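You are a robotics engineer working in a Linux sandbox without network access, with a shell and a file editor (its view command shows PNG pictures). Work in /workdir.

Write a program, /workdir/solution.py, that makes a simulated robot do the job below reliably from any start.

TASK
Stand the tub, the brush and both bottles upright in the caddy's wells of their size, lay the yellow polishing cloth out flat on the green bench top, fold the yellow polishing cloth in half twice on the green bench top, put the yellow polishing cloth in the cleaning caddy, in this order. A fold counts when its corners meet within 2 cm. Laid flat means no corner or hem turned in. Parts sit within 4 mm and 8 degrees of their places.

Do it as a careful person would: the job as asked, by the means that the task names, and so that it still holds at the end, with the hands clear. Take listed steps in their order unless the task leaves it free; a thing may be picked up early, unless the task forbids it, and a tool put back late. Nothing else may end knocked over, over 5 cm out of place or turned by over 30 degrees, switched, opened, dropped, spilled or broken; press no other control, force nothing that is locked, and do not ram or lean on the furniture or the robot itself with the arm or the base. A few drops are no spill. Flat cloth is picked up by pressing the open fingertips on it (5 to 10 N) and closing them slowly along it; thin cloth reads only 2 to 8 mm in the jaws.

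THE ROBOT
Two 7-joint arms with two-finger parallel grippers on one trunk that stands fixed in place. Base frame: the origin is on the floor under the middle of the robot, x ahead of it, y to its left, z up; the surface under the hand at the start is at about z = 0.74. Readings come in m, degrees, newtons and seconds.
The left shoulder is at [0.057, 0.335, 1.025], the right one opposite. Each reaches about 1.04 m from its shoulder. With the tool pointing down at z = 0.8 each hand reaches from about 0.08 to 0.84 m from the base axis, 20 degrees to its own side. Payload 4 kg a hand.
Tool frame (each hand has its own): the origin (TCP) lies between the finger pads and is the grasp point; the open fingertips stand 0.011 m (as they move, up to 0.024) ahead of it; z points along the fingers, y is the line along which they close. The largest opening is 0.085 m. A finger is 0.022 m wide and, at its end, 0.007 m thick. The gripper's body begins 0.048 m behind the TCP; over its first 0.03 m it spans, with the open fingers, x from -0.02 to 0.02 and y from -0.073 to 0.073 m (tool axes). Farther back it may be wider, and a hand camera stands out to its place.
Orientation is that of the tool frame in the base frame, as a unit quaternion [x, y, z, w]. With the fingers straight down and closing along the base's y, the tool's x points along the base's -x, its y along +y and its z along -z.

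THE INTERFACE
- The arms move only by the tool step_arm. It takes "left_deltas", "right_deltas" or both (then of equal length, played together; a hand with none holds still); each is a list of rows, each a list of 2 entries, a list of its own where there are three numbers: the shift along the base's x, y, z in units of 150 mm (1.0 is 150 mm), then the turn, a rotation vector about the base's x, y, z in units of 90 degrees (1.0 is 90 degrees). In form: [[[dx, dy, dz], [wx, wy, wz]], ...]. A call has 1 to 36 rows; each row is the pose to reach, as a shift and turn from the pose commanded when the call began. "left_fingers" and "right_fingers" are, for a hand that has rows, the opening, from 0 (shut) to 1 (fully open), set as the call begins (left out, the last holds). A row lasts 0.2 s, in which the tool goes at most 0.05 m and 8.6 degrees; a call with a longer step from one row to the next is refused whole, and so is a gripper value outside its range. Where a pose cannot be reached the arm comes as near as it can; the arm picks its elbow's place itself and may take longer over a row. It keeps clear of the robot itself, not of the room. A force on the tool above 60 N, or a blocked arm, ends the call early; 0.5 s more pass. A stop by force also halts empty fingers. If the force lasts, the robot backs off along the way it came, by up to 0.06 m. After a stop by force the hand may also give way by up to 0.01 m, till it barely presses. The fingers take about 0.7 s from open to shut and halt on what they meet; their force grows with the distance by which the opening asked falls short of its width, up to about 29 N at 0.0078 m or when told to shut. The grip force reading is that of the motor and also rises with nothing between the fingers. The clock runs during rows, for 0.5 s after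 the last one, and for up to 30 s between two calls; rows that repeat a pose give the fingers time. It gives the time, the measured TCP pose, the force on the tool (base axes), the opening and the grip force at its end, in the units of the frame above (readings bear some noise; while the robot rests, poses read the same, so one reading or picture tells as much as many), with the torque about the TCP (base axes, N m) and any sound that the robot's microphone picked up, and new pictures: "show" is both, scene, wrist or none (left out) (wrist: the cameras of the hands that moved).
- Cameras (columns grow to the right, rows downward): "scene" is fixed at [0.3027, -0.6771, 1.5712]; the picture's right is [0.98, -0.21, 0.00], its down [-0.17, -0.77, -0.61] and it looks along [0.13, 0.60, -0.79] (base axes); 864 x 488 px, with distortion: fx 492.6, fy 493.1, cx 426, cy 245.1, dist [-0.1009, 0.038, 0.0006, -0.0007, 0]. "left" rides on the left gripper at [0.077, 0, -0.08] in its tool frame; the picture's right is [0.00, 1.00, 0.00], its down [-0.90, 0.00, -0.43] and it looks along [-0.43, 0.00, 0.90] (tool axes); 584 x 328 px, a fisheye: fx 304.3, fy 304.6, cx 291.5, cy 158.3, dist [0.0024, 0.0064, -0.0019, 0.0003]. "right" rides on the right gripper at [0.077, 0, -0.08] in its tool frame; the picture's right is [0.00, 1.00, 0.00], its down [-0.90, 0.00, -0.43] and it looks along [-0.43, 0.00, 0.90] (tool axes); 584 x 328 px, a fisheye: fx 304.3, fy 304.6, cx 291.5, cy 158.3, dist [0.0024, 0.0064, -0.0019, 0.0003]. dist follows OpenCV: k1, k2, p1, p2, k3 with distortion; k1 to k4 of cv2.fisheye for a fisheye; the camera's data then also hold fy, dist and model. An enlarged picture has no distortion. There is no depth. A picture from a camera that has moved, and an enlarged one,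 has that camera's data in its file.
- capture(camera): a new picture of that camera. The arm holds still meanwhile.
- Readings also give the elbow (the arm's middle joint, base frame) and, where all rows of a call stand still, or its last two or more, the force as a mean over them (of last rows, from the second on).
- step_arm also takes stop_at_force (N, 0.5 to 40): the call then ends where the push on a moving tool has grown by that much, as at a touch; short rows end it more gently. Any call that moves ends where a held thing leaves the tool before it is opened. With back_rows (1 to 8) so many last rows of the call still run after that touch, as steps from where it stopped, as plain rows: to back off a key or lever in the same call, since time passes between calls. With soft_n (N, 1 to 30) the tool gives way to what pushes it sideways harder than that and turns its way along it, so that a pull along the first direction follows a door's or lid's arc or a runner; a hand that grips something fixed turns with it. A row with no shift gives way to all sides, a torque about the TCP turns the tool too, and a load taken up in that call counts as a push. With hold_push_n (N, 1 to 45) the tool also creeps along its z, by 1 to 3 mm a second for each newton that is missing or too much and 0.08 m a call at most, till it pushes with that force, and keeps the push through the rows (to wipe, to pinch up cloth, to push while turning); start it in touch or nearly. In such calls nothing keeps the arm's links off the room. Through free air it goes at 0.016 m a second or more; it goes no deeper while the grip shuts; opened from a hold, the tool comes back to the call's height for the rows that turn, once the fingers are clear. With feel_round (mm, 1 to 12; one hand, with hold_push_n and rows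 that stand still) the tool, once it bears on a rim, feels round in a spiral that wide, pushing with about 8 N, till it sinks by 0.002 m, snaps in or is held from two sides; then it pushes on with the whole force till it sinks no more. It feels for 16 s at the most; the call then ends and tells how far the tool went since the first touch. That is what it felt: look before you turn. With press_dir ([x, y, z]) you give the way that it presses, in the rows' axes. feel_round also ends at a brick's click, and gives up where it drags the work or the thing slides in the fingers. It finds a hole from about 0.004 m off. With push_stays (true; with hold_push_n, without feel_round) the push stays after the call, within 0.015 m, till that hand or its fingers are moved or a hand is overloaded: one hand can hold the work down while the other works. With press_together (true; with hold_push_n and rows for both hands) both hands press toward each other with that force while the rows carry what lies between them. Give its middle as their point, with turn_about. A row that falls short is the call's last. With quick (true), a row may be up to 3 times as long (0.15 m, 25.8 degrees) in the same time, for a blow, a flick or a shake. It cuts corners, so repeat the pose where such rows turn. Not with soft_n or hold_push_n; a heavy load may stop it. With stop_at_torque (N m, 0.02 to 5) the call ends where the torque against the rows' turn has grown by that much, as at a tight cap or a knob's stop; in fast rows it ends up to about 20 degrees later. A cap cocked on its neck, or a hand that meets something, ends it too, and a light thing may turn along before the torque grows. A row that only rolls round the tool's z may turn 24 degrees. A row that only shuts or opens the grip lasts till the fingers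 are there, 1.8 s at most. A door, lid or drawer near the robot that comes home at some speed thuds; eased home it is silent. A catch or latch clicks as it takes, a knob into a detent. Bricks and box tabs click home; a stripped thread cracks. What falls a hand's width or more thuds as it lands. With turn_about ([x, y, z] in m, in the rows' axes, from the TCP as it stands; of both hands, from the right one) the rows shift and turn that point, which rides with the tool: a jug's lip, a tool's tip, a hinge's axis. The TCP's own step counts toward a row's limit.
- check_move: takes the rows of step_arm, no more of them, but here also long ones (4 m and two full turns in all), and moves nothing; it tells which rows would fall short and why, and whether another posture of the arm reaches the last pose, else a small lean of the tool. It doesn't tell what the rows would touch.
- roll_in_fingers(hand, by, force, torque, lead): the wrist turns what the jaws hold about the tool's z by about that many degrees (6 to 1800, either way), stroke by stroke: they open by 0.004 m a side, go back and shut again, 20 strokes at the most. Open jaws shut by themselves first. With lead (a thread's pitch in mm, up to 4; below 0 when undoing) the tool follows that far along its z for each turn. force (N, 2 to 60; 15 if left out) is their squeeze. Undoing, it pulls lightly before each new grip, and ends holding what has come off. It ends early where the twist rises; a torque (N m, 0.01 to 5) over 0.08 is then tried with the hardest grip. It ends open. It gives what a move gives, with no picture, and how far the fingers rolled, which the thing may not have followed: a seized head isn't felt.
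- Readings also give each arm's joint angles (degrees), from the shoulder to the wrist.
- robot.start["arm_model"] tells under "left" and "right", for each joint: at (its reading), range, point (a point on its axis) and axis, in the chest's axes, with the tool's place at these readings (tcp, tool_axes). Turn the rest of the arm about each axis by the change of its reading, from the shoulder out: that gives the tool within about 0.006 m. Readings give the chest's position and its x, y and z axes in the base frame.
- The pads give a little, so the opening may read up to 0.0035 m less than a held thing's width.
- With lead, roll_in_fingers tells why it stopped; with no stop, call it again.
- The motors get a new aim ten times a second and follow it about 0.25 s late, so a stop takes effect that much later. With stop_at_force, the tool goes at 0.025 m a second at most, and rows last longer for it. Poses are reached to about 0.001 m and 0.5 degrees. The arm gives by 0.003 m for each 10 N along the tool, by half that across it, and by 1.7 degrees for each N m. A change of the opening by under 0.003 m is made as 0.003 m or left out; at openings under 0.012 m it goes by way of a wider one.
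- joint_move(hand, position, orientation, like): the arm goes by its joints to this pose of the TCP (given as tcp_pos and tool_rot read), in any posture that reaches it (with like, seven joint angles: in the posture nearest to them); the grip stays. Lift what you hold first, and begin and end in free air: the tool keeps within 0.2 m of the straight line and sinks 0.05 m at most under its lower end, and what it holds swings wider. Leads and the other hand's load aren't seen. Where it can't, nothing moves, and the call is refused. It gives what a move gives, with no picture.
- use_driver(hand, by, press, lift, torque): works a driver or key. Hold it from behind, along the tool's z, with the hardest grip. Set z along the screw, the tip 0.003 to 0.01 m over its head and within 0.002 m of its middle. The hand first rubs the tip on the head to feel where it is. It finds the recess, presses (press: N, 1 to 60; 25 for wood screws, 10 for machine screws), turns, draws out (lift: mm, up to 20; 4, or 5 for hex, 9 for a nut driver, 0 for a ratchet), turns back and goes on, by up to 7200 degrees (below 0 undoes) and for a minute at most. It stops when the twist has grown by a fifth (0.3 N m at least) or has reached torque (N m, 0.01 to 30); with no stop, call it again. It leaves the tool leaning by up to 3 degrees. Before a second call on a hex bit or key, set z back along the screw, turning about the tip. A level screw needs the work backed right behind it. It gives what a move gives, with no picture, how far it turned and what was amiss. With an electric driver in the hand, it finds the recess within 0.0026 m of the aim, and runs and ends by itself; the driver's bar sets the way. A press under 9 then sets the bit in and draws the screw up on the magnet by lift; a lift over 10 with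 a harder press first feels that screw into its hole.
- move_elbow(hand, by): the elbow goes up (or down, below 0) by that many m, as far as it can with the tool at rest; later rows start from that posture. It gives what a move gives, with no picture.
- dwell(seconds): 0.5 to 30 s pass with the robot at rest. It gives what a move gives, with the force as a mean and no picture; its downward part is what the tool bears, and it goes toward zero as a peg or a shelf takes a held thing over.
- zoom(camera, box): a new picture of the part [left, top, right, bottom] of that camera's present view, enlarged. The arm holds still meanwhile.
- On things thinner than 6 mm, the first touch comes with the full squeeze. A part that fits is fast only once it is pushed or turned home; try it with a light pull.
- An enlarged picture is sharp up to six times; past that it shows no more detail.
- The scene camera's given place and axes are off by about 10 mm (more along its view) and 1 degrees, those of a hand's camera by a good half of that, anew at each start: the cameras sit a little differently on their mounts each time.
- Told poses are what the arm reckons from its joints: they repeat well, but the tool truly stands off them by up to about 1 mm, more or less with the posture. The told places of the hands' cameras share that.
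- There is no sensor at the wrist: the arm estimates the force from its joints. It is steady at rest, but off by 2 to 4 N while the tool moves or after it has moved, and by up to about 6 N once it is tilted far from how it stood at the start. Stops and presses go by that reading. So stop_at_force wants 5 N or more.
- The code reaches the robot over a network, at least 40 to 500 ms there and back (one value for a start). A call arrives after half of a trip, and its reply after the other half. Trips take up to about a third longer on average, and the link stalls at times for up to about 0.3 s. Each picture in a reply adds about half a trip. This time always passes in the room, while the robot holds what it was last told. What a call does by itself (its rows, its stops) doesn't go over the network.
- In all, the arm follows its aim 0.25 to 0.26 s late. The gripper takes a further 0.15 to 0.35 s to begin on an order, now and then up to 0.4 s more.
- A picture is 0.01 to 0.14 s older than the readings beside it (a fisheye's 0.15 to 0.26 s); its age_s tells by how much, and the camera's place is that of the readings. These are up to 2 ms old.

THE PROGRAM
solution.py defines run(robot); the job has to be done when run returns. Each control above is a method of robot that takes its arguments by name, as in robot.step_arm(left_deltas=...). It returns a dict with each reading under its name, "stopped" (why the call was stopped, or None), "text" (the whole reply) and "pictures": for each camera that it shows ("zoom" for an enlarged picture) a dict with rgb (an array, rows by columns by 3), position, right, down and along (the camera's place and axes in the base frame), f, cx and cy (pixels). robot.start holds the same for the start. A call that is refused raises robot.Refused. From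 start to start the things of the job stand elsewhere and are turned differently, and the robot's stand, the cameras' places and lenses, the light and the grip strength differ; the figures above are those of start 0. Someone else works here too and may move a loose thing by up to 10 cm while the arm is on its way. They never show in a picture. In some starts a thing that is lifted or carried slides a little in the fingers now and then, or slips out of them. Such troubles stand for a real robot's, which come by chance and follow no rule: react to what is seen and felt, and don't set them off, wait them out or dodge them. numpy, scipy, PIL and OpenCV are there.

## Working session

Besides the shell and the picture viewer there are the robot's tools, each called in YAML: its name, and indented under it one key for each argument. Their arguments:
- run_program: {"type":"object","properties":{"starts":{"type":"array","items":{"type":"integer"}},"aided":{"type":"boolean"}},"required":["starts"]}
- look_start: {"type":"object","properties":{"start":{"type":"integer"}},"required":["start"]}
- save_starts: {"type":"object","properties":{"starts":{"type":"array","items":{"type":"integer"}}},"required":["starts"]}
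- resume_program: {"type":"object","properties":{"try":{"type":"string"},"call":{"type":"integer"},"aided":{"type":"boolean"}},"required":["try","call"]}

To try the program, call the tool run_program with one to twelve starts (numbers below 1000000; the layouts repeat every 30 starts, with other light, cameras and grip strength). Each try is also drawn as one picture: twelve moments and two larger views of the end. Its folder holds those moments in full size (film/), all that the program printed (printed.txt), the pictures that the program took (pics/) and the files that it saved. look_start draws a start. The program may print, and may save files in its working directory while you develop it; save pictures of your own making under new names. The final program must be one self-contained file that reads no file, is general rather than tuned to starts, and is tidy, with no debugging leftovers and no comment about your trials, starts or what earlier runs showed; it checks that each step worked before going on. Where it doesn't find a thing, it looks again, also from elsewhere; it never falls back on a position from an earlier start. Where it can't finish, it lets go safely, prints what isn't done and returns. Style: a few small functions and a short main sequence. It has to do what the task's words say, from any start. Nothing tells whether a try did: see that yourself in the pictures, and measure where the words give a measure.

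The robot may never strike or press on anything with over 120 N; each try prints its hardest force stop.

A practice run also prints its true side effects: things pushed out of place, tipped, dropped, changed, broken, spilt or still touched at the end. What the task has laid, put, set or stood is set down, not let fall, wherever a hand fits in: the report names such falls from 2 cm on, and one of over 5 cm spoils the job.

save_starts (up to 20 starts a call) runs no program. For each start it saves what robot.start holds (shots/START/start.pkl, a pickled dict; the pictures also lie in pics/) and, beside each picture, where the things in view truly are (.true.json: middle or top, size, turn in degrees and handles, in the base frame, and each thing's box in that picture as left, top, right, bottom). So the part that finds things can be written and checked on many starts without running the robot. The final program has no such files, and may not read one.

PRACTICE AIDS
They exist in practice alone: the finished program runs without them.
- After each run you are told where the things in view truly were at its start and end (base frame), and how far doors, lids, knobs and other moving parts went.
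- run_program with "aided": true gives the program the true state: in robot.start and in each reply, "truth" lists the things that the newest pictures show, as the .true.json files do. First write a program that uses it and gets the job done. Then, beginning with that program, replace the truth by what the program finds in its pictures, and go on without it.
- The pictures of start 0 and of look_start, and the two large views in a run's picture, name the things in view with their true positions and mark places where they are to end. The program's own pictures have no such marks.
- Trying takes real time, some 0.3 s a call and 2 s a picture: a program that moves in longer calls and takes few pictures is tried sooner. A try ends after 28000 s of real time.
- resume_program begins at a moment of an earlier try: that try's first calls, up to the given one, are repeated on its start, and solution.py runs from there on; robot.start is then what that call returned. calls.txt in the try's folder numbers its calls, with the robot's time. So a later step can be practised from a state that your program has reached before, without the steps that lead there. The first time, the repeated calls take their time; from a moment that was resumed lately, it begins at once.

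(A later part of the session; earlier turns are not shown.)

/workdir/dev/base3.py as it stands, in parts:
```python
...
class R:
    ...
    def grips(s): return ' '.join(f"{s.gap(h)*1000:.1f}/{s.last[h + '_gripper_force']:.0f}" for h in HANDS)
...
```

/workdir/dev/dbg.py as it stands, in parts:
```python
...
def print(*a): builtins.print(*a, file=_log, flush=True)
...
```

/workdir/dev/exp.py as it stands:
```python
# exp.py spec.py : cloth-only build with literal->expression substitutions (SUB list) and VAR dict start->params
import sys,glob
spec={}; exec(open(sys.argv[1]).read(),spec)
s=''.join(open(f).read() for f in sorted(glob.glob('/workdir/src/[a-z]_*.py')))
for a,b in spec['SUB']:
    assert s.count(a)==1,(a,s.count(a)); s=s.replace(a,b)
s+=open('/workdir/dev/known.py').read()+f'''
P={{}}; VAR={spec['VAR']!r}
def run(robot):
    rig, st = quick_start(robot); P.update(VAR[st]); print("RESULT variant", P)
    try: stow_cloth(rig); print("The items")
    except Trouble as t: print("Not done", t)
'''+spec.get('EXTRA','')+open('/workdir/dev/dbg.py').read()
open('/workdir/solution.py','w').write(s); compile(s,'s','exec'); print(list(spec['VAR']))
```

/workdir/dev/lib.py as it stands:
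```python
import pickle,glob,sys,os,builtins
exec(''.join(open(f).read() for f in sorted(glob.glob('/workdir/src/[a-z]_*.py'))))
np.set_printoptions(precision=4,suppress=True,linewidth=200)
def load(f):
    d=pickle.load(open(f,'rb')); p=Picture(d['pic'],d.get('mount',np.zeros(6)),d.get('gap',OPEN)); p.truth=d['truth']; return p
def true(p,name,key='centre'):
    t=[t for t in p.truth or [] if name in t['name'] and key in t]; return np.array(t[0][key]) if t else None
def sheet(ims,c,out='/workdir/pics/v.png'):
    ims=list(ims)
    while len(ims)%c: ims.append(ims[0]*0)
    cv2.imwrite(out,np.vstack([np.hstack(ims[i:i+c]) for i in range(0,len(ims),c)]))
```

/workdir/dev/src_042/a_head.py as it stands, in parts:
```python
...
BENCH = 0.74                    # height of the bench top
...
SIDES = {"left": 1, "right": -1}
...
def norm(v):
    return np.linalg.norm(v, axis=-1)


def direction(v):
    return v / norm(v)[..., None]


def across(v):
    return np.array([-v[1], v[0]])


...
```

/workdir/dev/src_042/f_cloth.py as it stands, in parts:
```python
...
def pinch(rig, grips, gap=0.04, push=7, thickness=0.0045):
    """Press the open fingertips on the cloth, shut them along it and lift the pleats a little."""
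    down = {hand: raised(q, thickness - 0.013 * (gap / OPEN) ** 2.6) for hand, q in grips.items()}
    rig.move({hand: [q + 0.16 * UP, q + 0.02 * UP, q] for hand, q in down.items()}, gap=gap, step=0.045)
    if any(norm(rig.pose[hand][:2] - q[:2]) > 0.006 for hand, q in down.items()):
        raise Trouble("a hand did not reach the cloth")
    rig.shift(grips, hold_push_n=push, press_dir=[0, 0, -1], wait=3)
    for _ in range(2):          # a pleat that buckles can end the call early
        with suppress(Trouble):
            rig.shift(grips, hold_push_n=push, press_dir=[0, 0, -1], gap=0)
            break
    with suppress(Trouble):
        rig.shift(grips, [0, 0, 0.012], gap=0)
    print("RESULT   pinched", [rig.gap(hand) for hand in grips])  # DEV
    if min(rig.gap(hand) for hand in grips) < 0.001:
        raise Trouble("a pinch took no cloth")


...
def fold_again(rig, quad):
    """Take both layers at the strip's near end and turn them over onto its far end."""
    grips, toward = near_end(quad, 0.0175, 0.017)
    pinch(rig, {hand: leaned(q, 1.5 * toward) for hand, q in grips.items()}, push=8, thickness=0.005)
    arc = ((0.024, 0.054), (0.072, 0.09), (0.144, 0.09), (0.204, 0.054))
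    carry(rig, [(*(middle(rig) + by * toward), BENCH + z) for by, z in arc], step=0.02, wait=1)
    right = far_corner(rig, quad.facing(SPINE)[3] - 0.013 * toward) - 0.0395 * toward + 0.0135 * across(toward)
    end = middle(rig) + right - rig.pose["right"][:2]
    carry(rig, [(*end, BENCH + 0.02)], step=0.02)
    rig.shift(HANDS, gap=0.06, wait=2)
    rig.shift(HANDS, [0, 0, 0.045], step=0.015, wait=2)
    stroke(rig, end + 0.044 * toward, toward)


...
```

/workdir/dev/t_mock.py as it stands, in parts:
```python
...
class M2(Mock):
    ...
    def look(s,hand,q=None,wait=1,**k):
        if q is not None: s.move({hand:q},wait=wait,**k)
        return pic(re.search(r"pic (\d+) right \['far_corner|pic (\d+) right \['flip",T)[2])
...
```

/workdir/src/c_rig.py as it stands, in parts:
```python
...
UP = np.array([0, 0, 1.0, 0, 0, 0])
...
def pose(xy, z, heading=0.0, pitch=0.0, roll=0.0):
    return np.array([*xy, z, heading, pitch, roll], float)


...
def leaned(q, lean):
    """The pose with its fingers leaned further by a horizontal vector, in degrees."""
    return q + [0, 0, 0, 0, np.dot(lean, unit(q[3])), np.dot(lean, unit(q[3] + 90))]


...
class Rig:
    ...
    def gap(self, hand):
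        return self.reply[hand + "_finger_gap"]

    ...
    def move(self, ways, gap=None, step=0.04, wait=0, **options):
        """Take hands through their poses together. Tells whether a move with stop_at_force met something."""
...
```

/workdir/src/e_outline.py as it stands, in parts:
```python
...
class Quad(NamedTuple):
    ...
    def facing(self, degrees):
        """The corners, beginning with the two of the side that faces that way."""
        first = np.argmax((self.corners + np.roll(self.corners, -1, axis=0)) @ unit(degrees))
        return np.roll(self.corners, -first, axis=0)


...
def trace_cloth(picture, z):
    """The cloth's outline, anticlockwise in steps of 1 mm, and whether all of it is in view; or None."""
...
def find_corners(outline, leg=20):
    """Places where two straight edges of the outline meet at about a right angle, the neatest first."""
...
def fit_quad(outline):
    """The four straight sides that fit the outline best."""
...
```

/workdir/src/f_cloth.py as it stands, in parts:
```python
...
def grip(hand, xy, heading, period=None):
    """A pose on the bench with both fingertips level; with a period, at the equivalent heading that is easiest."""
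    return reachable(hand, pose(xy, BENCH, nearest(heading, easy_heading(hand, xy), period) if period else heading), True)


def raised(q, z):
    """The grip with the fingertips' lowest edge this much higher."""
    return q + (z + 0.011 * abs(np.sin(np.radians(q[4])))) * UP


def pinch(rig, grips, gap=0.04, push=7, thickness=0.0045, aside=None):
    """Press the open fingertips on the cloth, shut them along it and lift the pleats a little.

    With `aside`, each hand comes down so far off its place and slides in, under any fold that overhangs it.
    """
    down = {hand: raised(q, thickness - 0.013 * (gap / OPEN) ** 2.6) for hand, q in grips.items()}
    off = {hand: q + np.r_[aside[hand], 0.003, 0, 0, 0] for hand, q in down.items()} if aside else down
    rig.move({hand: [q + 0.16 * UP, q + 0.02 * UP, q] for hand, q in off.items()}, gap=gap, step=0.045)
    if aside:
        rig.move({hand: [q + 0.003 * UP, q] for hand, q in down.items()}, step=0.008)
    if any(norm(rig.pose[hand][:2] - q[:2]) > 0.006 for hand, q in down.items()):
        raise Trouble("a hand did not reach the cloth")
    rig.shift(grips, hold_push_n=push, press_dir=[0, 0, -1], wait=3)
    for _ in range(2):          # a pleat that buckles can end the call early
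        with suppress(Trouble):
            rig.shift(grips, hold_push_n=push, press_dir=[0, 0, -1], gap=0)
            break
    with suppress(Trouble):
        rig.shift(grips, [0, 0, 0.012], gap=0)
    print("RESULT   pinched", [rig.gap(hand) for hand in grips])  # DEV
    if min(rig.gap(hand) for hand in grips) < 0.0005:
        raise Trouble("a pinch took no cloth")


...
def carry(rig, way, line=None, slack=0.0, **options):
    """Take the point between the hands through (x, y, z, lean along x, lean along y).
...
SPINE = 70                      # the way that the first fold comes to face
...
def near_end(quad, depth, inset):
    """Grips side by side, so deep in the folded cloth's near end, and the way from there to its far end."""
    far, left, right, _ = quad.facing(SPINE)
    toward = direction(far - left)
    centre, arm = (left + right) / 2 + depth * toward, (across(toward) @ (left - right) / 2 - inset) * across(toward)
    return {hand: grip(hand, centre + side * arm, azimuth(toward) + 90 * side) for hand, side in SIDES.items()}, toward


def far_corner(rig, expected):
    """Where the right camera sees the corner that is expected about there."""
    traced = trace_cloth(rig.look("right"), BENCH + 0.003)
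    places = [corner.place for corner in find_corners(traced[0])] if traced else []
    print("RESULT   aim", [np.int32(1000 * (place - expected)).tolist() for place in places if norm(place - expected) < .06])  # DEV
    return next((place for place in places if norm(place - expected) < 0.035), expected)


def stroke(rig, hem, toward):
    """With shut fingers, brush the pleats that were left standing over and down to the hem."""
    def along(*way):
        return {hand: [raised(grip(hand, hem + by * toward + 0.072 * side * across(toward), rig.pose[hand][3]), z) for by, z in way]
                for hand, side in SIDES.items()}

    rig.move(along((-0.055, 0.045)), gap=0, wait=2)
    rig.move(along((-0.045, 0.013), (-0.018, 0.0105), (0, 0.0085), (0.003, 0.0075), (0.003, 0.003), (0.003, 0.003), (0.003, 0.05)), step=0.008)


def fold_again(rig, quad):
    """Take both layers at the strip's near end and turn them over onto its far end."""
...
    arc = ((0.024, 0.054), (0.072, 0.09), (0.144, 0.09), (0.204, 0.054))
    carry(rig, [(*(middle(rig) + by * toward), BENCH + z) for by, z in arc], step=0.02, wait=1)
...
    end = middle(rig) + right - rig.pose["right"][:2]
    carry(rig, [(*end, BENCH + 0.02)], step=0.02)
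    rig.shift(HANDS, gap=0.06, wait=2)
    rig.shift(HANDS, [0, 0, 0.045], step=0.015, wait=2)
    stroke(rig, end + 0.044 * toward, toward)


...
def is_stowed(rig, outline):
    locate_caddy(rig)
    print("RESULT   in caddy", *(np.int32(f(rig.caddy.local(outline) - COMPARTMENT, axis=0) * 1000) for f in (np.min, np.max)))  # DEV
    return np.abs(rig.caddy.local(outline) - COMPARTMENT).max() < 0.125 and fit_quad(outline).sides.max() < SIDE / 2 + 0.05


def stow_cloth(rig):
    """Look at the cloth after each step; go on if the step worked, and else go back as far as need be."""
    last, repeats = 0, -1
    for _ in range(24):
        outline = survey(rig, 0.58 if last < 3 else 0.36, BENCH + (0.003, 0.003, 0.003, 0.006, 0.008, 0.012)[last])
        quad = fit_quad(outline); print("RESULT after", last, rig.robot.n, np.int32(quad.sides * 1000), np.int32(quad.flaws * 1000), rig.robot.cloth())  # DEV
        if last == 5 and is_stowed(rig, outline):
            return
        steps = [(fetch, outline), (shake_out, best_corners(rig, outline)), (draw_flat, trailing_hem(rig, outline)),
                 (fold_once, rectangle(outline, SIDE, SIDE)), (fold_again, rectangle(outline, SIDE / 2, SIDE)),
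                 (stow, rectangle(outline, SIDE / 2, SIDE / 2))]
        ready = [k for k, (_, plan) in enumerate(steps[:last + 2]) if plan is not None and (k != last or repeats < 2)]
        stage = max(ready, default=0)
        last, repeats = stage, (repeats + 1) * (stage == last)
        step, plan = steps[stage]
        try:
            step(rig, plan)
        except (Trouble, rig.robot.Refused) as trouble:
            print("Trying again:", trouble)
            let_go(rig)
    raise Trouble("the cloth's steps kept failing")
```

```bash
cd /workdir && for s in 24 8 15; do echo == $s; grep -h "RESULT\|Trying\|Not done\|TEXT" runs/050_start$s/log.txt | cut -c1-200; done; sed -i 's/    i=rest.find("\[.far_corner."); M=/    if "far_corner" not in rest or "stroke" not in rest or " pic " not in rest[rest.find("stroke"):]: continue\n&/' dev/t_f6.py dev/t_f7.py;  python3 dev/t_f7.py 050 | tail -4; python3 dev/t_f6.py 050 | tail -4
```

```text
== 24
RESULT variant {}
RESULT after 0 2 [160 234 233  48] [23 42 24 19] TRUE open 0.25 top 0.803 edges [125, 94, 188, 138] diag [157, 213] z [0, 0, 0, 0]
RESULT   pinched [0.002, 0.0024]
RESULT after 1 5 [290 285 315 311] [11  3 10 13] TRUE open 0.92 top 0.771 edges [312, 313, 292, 260] diag [419, 411] z [0, 0, 30, 0]
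RESULT   pinched [0.0024, 0.0024]
RESULT after 2 6 [313 309 310 313] [3 6 8 5] TRUE open 0.99 top 0.753 edges [307, 314, 306, 307] diag [439, 433] z [0, 0, 11, 0]
RESULT   pinched [0.0024, 0.0024]
RESULT after 3 9 [156 311 155 320] [2 1 7 5] TRUE open 0.51 top 0.763 edges [19, 314, 4, 301] diag [315, 300] z [21, 1, 2, 16]
RESULT   pinched [0.0108, 0.0112]
RESULT   aim [[7, 8]]
RESULT after 4 14 [166 156 157 164] [ 2  2  4 16] TRUE open 0.27 top 0.763 edges [21, 20, 6, 25] diag [22, 27] z [1, 7, 12, 4]
RESULT   pinched [0.0028, 0.0044]
   TEXT ["stopped in row 4 (right hand): the force on the tool changed by as much as was asked; the commanded pose now lies on the row's line, as far along as the tool got"]
   TEXT ["stopped in row 3 (right hand): the force on the tool changed by as much as was asked; the commanded pose now lies on the row's line, as far along as the tool got"]
RESULT after 1 16 [148 166 174 143] [ 7 16 12  5] TRUE open 0.25 top 0.784 edges [14, 21, 11, 18] diag [24, 9] z [0, 1, 0, 1]
   TEXT ['stopped in row 1 (right hand): the held thing left the tool; the commanded pose is now the measured one']
RESULT   pinched [0.002, 0.0]
Trying again: a pinch took no cloth
RESULT after 1 18 [154 159 173 155] [ 5 19  9  3] TRUE open 0.27 top 0.762 edges [6, 20, 10, 17] diag [22, 15] z [0, 0, 0, 2]
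RESULT   pinched [0.002, 0.0028]
   TEXT ["stopped in row 6 (right hand): the force on the tool changed by as much as was asked; the commanded pose now lies on the row's line, as far along as the tool got"]
   TEXT ["stopped in row 4 (left hand): the force on the tool changed by as much as was asked; the commanded pose now lies on the row's line, as far along as the tool got"]
Not done the cloth's steps kept failing
== 8
RESULT variant {}
RESULT after 0 2 [169 221 215  48] [26 29 21 19] TRUE open 0.25 top 0.803 edges [125, 94, 188, 138] diag [157, 213] z [0, 0, 0, 0]
RESULT   pinched [0.0027, 0.0027]
RESULT after 1 3 [276 278 313 301] [ 8  6  8 15] TRUE open 0.88 top 0.764 edges [310, 313, 279, 246] diag [402, 407] z [3, 0, 22, 0]
RESULT   pinched [0.0027, 0.0024]
RESULT after 2 4 [313 294 303 306] [11  8  4  6] TRUE open 0.95 top 0.759 edges [309, 314, 293, 303] diag [437, 425] z [2, 0, 0, 0]
RESULT   pinched [0.002, 0.0024]
RESULT after 2 5 [296 294 308 313] [8 6 6 7] TRUE open 0.95 top 0.759 edges [307, 316, 294, 302] diag [437, 424] z [3, 0, 1, 0]
RESULT   pinched [0.0024, 0.0024]
RESULT after 2 6 [314 303 309 310] [5 5 4 4] TRUE open 0.97 top 0.752 edges [309, 312, 304, 312] diag [443, 431] z [6, 0, 2, 0]
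RESULT   pinched [0.0027, 0.0027]
RESULT after 3 9 [155 310 153 317] [1 1 6 4] TRUE open 0.51 top 0.754 edges [7, 315, 6, 314] diag [320, 309] z [9, 4, 6, 6]
RESULT   pinched [0.0056, 0.0032]
RESULT   aim [[-5, -2]]
RESULT after 4 14 [156 154 155 157] [2 2 2 2] TRUE open 0.27 top 0.758 edges [6, 3, 5, 12] diag [6, 8] z [4, 5, 9, 1]
RESULT   pinched [0.006, 0.0068]
Not done the cloth's steps kept failing
== 15
RESULT variant {}
RESULT after 0 2 [173 222 214  48] [26 27 21 20] TRUE open 0.25 top 0.803 edges [125, 94, 188, 138] diag [157, 213] z [0, 0, 0, 0]
RESULT   pinched [0.0007, 0.003]
   TEXT ['stopped in row 12 (left hand): the held thing left the tool; the commanded pose is now the measured one']
Trying again: stopped in row 12 (left hand): the held thing left the tool; the commanded pose is now the measured one
RESULT after 1 3 [ 88 292 164 313] [20 16 33 10] TRUE open 0.35 top 0.789 edges [199, 154, 165, 182] diag [57, 345] z [1, 7, 0, 7]
RESULT   pinched [0.0022, 0.0044]
   TEXT ["stopped in row 6 (left hand): the force on the tool changed by as much as was asked; the commanded pose now lies on the row's line, as far along as the tool got"]
   TEXT ["stopped in row 3 (right hand): the force on the tool changed by as much as was asked; the commanded pose now lies on the row's line, as far along as the tool got"]
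RESULT after 1 4 [270 309 179 304] [12  4 14 57] TRUE open 0.67 top 0.769 edges [202, 244, 299, 121] diag [306, 283] z [27, 13, 8, 0]
RESULT   pinched [0.0019, 0.0044]
   TEXT ["stopped in row 3 (left hand): the force on the tool changed by as much as was asked; the commanded pose now lies on the row's line, as far along as the tool got"]
   TEXT ["stopped in row 3 (left hand): the force on the tool changed by as much as was asked; the commanded pose now lies on the row's line, as far along as the tool got"]
RESULT after 1 6 [173 311 303 328] [9 9 3 7] TRUE open 0.74 top 0.776 edges [306, 301, 297, 123] diag [426, 249] z [13, 0, 0, 16]
RESULT   pinched [0.0022, 0.003]
RESULT after 2 7 [317 309 302 306] [ 6  9 12  9] TRUE open 0.97 top 0.757 edges [293, 302, 298, 313] diag [428, 424] z [14, 2, 0, 10]
RESULT   pinched [0.0022, 0.0019]
RESULT after 2 8 [313 313 313 314] [6 7 5 4] TRUE open 0.99 top 0.755 edges [308, 311, 306, 310] diag [437, 436] z [8, 0, 0, 8]
RESULT   pinched [0.0022, 0.0022]
RESULT after 3 11 [156 315 152 310] [3 0 6 5] TRUE open 0.51 top 0.757 edges [9, 313, 5, 315] diag [317, 310] z [11, 1, 1, 3]
RESULT   pinched [0.0129, 0.0107]
RESULT   aim [[2, 6]]
Not done the cloth's steps kept failing
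050_14  H-c1  13  15 H-c2  15  11 z   2  3 Hz 26.0 close 1.1s g  3.6/20 F[-0.2,2.0,0.0]     c2-c1   11      end 13
050_17  H-c1  14  17 H-c2  17  15 z   1  1 Hz 25.8 close 1.1s g 11.2/38 F[-1.7,-1.3,0.5]    c2-c1    8      end 18
050_23  H-c1  12  17 H-c2  16  15 z   1  1 Hz 26.0 close 0.8s g  9.1/43 F[-1.9,0.5,-1.2]    c2-c1  117 LOST end 15
050_24  H-c1  15  12 H-c2  16   8 z   2  3 Hz 25.8 close 0.8s g 11.2/23 F[-0.6,1.0,1.3]     c2-c1   12      end 27
050_14  g 7.1, 3.6 pinch-c1  11  14 |mid c1-H  -1  -4  19 c2-H  -1  -9   9 |H-bot -40  11 |pre c1-H  35  -8 |c1-H  43 -12 c2-H  47  -9 bot moved   3   0 |t-b   1   1
050_17  g 5.3,11.2 pinch-c1  13  15 |mid c1-H  -5 -16  12 c2-H  -5  -8   9 |H-bot -41  10 |pre c1-H  36 -17 |c1-H  36 -17 c2-H  32  -1 bot moved   0  -2 |t-b  -7   3
050_23  g 5.6, 9.5 pinch-c1  10  15 |mid c1-H  -4 -13   4 c2-H -67  73 -43 |H-bot -40  12 |pre c1-H  33 -11 |c1-H  38 -14 c2-H  29 -14 bot moved   0   0 |t-b  -7  -2
050_24  g10.8, 4.0 pinch-c1  11  10 |mid c1-H   0  -3  14 c2-H  -2  -7   3 |H-bot -25  13 |pre c1-H  35  -1 |c1-H  47  -7 c2-H  43  -5 bot moved   2  -2 |t-b  18   8
```

```bash
cd /workdir && cat > dev/t_ne.py <<'E'
# near end of the strip: measured quad corner and outline corner against the true c1, c2 (strip frame)
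exec(open('/workdir/dev/lib.py').read()); import re
for r in sys.argv[1:]:
  for d in sorted(glob.glob(f'/workdir/runs/{r}_start*'),key=lambda d:int(d.split('start')[1])):
    n=re.findall(r'RESULT after 3 (\d+)',open(d+'/log.txt').read())
    if not n: continue
    p=load(glob.glob(f'{d}/{int(n[0]):03d}_*.pkl')[0]); o=trace_cloth(p,BENCH+.003+.003)[0]; q=fit_quad(o); far,left,right,fr=q.facing(SPINE); a=direction(far-left); B=np.array([a,across(a)]).T
    C=true(p,'cloth','own_corners')[:,:2]; k=np.argsort(norm(C-right))[:2]; k=k[np.argsort(C[k]@a)]; kf=np.argsort(norm(C-fr))[:2]
    f=lambda x:'%5.1f%5.1f'%tuple(1000*x@B); cs=[c.place for c in find_corners(o) if norm(c.place-right)<.02]
    L=(o-right)@B; edge=L[(L[:,1]>.006)&(L[:,1]<.03)&(L[:,0]<.05),0].mean()
    print(d[-10:],'outer-quad',f(C[k[0]]-right),'inner-quad',f(C[k[1]]-right),'mid-right %.1f'%(1000*((left+right)/2-right)@a),'edge %.1f'%(1000*edge),'outer-edge %.1f'%(1000*((C[k[0]]-right)@a-edge)),'| far',f(C[kf].mean(0)-fr), 'cam',np.round(p.position,2))
E
python3 dev/t_ne.py 049 050
```

```text
049_start1 outer-quad  -3.4  7.5 inner-quad  -0.2  4.4 mid-right 0.5 edge -0.2 outer-edge -3.2 | far  -4.2  5.4 cam [ 0.47 -0.21  1.34]
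049_start2 outer-quad  -1.1  6.4 inner-quad   1.5  2.1 mid-right 1.5 edge 1.2 outer-edge -2.3 | far  -5.3  4.5 cam [ 0.46 -0.21  1.34]
049_start6 outer-quad  -5.2  5.2 inner-quad  -2.7  3.9 mid-right -0.2 edge 0.4 outer-edge -5.6 | far  -6.3  2.2 cam [ 0.47 -0.13  1.34]
049_start7 outer-quad  -2.8  8.0 inner-quad   3.0  3.8 mid-right 1.5 edge 1.5 outer-edge -4.3 | far  -3.4  4.0 cam [ 0.47 -0.15  1.34]
49_start12 outer-quad  -1.9  4.1 inner-quad   5.3  4.6 mid-right 2.0 edge 0.9 outer-edge -2.8 | far  -2.9  5.1 cam [ 0.47 -0.11  1.34]
49_start15 outer-quad  -3.3  7.2 inner-quad   2.9  2.0 mid-right 1.1 edge 0.7 outer-edge -3.9 | far  -3.8  5.4 cam [ 0.46 -0.2   1.34]
49_start18 outer-quad   0.7  7.8 inner-quad   3.5  5.7 mid-right 1.5 edge 0.4 outer-edge 0.2 | far  -3.7  7.7 cam [ 0.46 -0.13  1.33]
49_start19 outer-quad  -1.8  5.5 inner-quad   4.3  3.4 mid-right 2.0 edge 1.1 outer-edge -2.9 | far  -2.9  3.0 cam [ 0.48 -0.17  1.33]
49_start20 outer-quad  -4.8  4.3 inner-quad  -1.2  0.3 mid-right -0.6 edge -0.5 outer-edge -4.2 | far  -7.2  7.1 cam [ 0.48 -0.14  1.34]
49_start21 outer-quad  -2.4  8.8 inner-quad   2.2  1.9 mid-right 2.5 edge 1.6 outer-edge -4.0 | far  -5.4  3.9 cam [ 0.46 -0.19  1.35]
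49_start22 outer-quad  -0.1  5.7 inner-quad   3.8  3.9 mid-right 2.0 edge 1.1 outer-edge -1.2 | far   0.4  5.1 cam [ 0.46 -0.15  1.34]
050_start3 outer-quad  -0.4  5.2 inner-quad   4.7  2.8 mid-right 0.5 edge 0.0 outer-edge -0.4 | far  -1.7  4.1 cam [ 0.46 -0.15  1.35]
050_start4 outer-quad   0.7  7.6 inner-quad   5.5  6.2 mid-right 1.2 edge 1.7 outer-edge -1.0 | far  -3.8  8.2 cam [ 0.46 -0.26  1.34]
050_start5 outer-quad  -2.2  9.4 inner-quad   3.2  6.0 mid-right 2.1 edge 2.0 outer-edge -4.2 | far  -4.7  6.0 cam [ 0.47 -0.14  1.34]
050_start6 outer-quad  -4.1  3.6 inner-quad   2.2  3.7 mid-right 0.7 edge 0.3 outer-edge -4.3 | far  -6.8  3.0 cam [ 0.47 -0.13  1.34]
050_start8 outer-quad  -0.7  5.8 inner-quad   4.1  1.2 mid-right 1.6 edge 1.1 outer-edge -1.9 | far  -1.3  3.4 cam [ 0.52 -0.15  1.35]
50_start10 outer-quad  -5.3  5.8 inner-quad  -1.7  1.7 mid-right -0.1 edge -0.2 outer-edge -5.1 | far  -8.9  3.0 cam [ 0.48 -0.03  1.35]
50_start11 outer-quad   3.0  8.4 inner-quad   7.8  3.7 mid-right 1.3 edge 0.3 outer-edge 2.7 | far   0.3  3.0 cam [ 0.48 -0.09  1.34]
50_start14 outer-quad   1.6  7.4 inner-quad   3.8  4.0 mid-right 1.9 edge 2.1 outer-edge -0.5 | far  -4.6  3.0 cam [ 0.47 -0.24  1.34]
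50_start15 outer-quad  -3.7  7.3 inner-quad   1.1  5.8 mid-right 0.4 edge 0.4 outer-edge -4.1 | far   2.7  7.0 cam [ 0.47 -0.2   1.34]
50_start17 outer-quad  -1.4  3.8 inner-quad   1.5  1.7 mid-right 1.5 edge 1.7 outer-edge -3.1 | far  -6.0  4.1 cam [ 0.47 -0.09  1.35]
50_start23 outer-quad   0.3  3.6 inner-quad   4.1  1.8 mid-right 1.3 edge 0.9 outer-edge -0.6 | far   0.9  5.1 cam [ 0.46 -0.04  1.32]
50_start24 outer-quad   0.8 10.6 inner-quad   2.1  6.8 mid-right 1.1 edge 1.1 outer-edge -0.4 | far -11.2 12.3 cam [ 0.47 -0.26  1.34]
```

```bash
cd /workdir && cat > dev/ed.py <<'E'
def edit(p,*pairs):
    s=open(p).read()
    for a,b in pairs:
        assert s.count(a)==1,(a,s.count(a)); s=s.replace(a,b)
    open(p,'w').write(s)
E
python3 - <<'E'
exec(open('dev/ed.py').read())
edit('src/f_cloth.py',
("for hand in grips) < 0.0005:","for hand in grips) < 0.001:"),
("rig.move({hand: [q + 0.16 * UP, q + 0.02 * UP, q] for","rig.move({hand: [q + min(rig.pose[hand][2] - q[2], 0.16) * UP, q + 0.02 * UP, q] for"),
("def far_corner(","def sight_corner("),
("""        return {hand: [raised(grip(hand, hem + by * toward + 0.072 * side * across(toward), rig.pose[hand][3]), z) for by, z in way]
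                for hand, side in SIDES.items()}

    rig.move(along((-0.055, 0.045)), gap=0, wait=2)
    rig.move(along((-0.045, 0.013), (-0.018, 0.0105), (0, 0.0085), (0.003, 0.0075), (0.003, 0.003), (0.003, 0.003), (0.003, 0.05)), step=0.008)
""","""        return {hand: [raised(grip(hand, hem + by * toward + (0.072 * side - 0.7 * min(by + 0.045, 0)) * across(toward), rig.pose[hand][3]), z)
                       for by, z in way] for hand, side in SIDES.items()}

    rig.move(along((-0.105, 0.05)), gap=0, wait=2)
    rig.move(along((-0.095, 0.014), (-0.045, 0.013), (-0.018, 0.0105), (0, 0.0085), (0.003, 0.0075), (0.003, 0.003), (0.003, 0.003),
                   (0.003, 0.05)), step=0.008)
"""),
("""    grips, toward = near_end(quad, 0.0145, 0.017)
    pinch(rig, {hand: leaned(q, 4 * toward) for hand, q in grips.items()}, 0.045, 12, 0.005)
""","""    grips, toward = near_end(quad, 0.0175, 0.017)
    near, far = quad.facing(SPINE)[2:]
    rig.move({hand: [q + 0.16 * UP, q + 0.06 * UP] for hand, q in grips.items()}, gap=0.042, wait=2)
    error = np.r_[sight_corner(rig, near, 0.012) - near, 0, 0, 0, 0]
    pinch(rig, {hand: leaned(q + error, 4 * toward) for hand, q in grips.items()}, 0.042, 12, 0.005)
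"""),
("""    right = far_corner(rig, quad.facing(SPINE)[3] - 0.013 * toward) - 0.0425 * toward + 0.012 * across(toward)
""","""    tail = 0.045 - 0.6 * rig.gap("right")  # of cloth in the jaws; a tight pleat holds more than a loose one
    right = sight_corner(rig, far - 0.017 * toward, 0.03) - tail * toward + 0.0145 * across(toward)
"""),
("def sight_corner(rig, expected):","def sight_corner(rig, expected, within):"),
("if norm(place - expected) < 0.035), expected)","if norm(place - expected) < within), expected)"),
("0.58 if last < 3 else 0.36","0.58 if last < 4 else 0.36"))
E
sed -i "s/rest.find(\"\['far_corner'\")/rest.find(\"['far_corner'\" if 'far_corner' in rest else \"['sight_corner'\")/; s/if \"far_corner\" not in rest/if \"_corner\" not in rest/" dev/t_f5.py dev/t_f6.py dev/t_f7.py; grep -n "_corner" dev/t_f5.py dev/t_f6.py dev/t_f7.py | cut -c1-170
cat > dev/x51.py <<'E'
SUB=[("range(24)","range(8)"),
("0.042, 12, 0.005)","0.042, 12, 0.005)\n    rig.look('right')"),
("    stroke(rig, end + 0.044","    rig.look('right')\n    stroke(rig, end + 0.044"),
("0.07, 14, 0.009)\n","0.07, 14, 0.009)\n    rig.look('right')\n"),
("    carry(rig, way[2:], step=0.015)\n","    rig.look('right')\n    carry(rig, way[2:], step=0.015)\n"),
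("        if last == 5 and is_stowed(rig, outline):","        if last == 5:")]
S=[4,14,24,10,23,11,17,8,3,5,6,15]
VAR={s:dict() for k,s in enumerate(S)}
E
python3 dev/exp.py dev/x51.py && python3 dev/t_mock.py | tail -12
```

```text
dev/t_f5.py:11:    mid=re.search(r"pic \d+ \w+ \['(?:flip|far_corner)'.*?\] (\[\[.*?\]\])",rest); end=re.search(r"pic \d+ \w+ \['search'.*?\] (\[\[.*?\]\])",rest)
dev/t_f6.py:13:    if "_corner" not in rest or "stroke" not in rest or " pic " not in rest[rest.find("stroke"):]: continue
dev/t_f6.py:14:    i=rest.find("['far_corner'" if 'far_corner' in rest else "['sight_corner'"); M=pics(rest[rest.rfind('#',0,i):])[0]; j=rest.find("['stroke'"); S=pics(re
dev/t_f7.py:12:    if "_corner" not in rest or "stroke" not in rest or " pic " not in rest[rest.find("stroke"):]: continue
dev/t_f7.py:13:    i=rest.find("['far_corner'" if 'far_corner' in rest else "['sight_corner'"); M=pics(rest[rest.rfind('#',0,i):])[0]; E=pics(rest[rest.find("['stroke'"):
[4, 14, 24, 10, 23, 11, 17, 8, 3, 5, 6, 15]
RESULT after 3 0 [156 314 155 319] [1 1 4 5] 
RESULT   aim []
RESULT   pinched [0.003, 0.003]
RESULT   aim [[-5, -5]]
t 96
RESULT after 4 0 [165 160 156 158] [7 3 4 1] 
RESULT   pinched [0.003, 0.003]
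t 120
RESULT after 5 0 [167 132 161 150] [2 5 9 3] 
RESULT   in caddy [-36 -87] [109  89]
RESULT   pinched [0.003]
RESULT   pinched [0.003]
```

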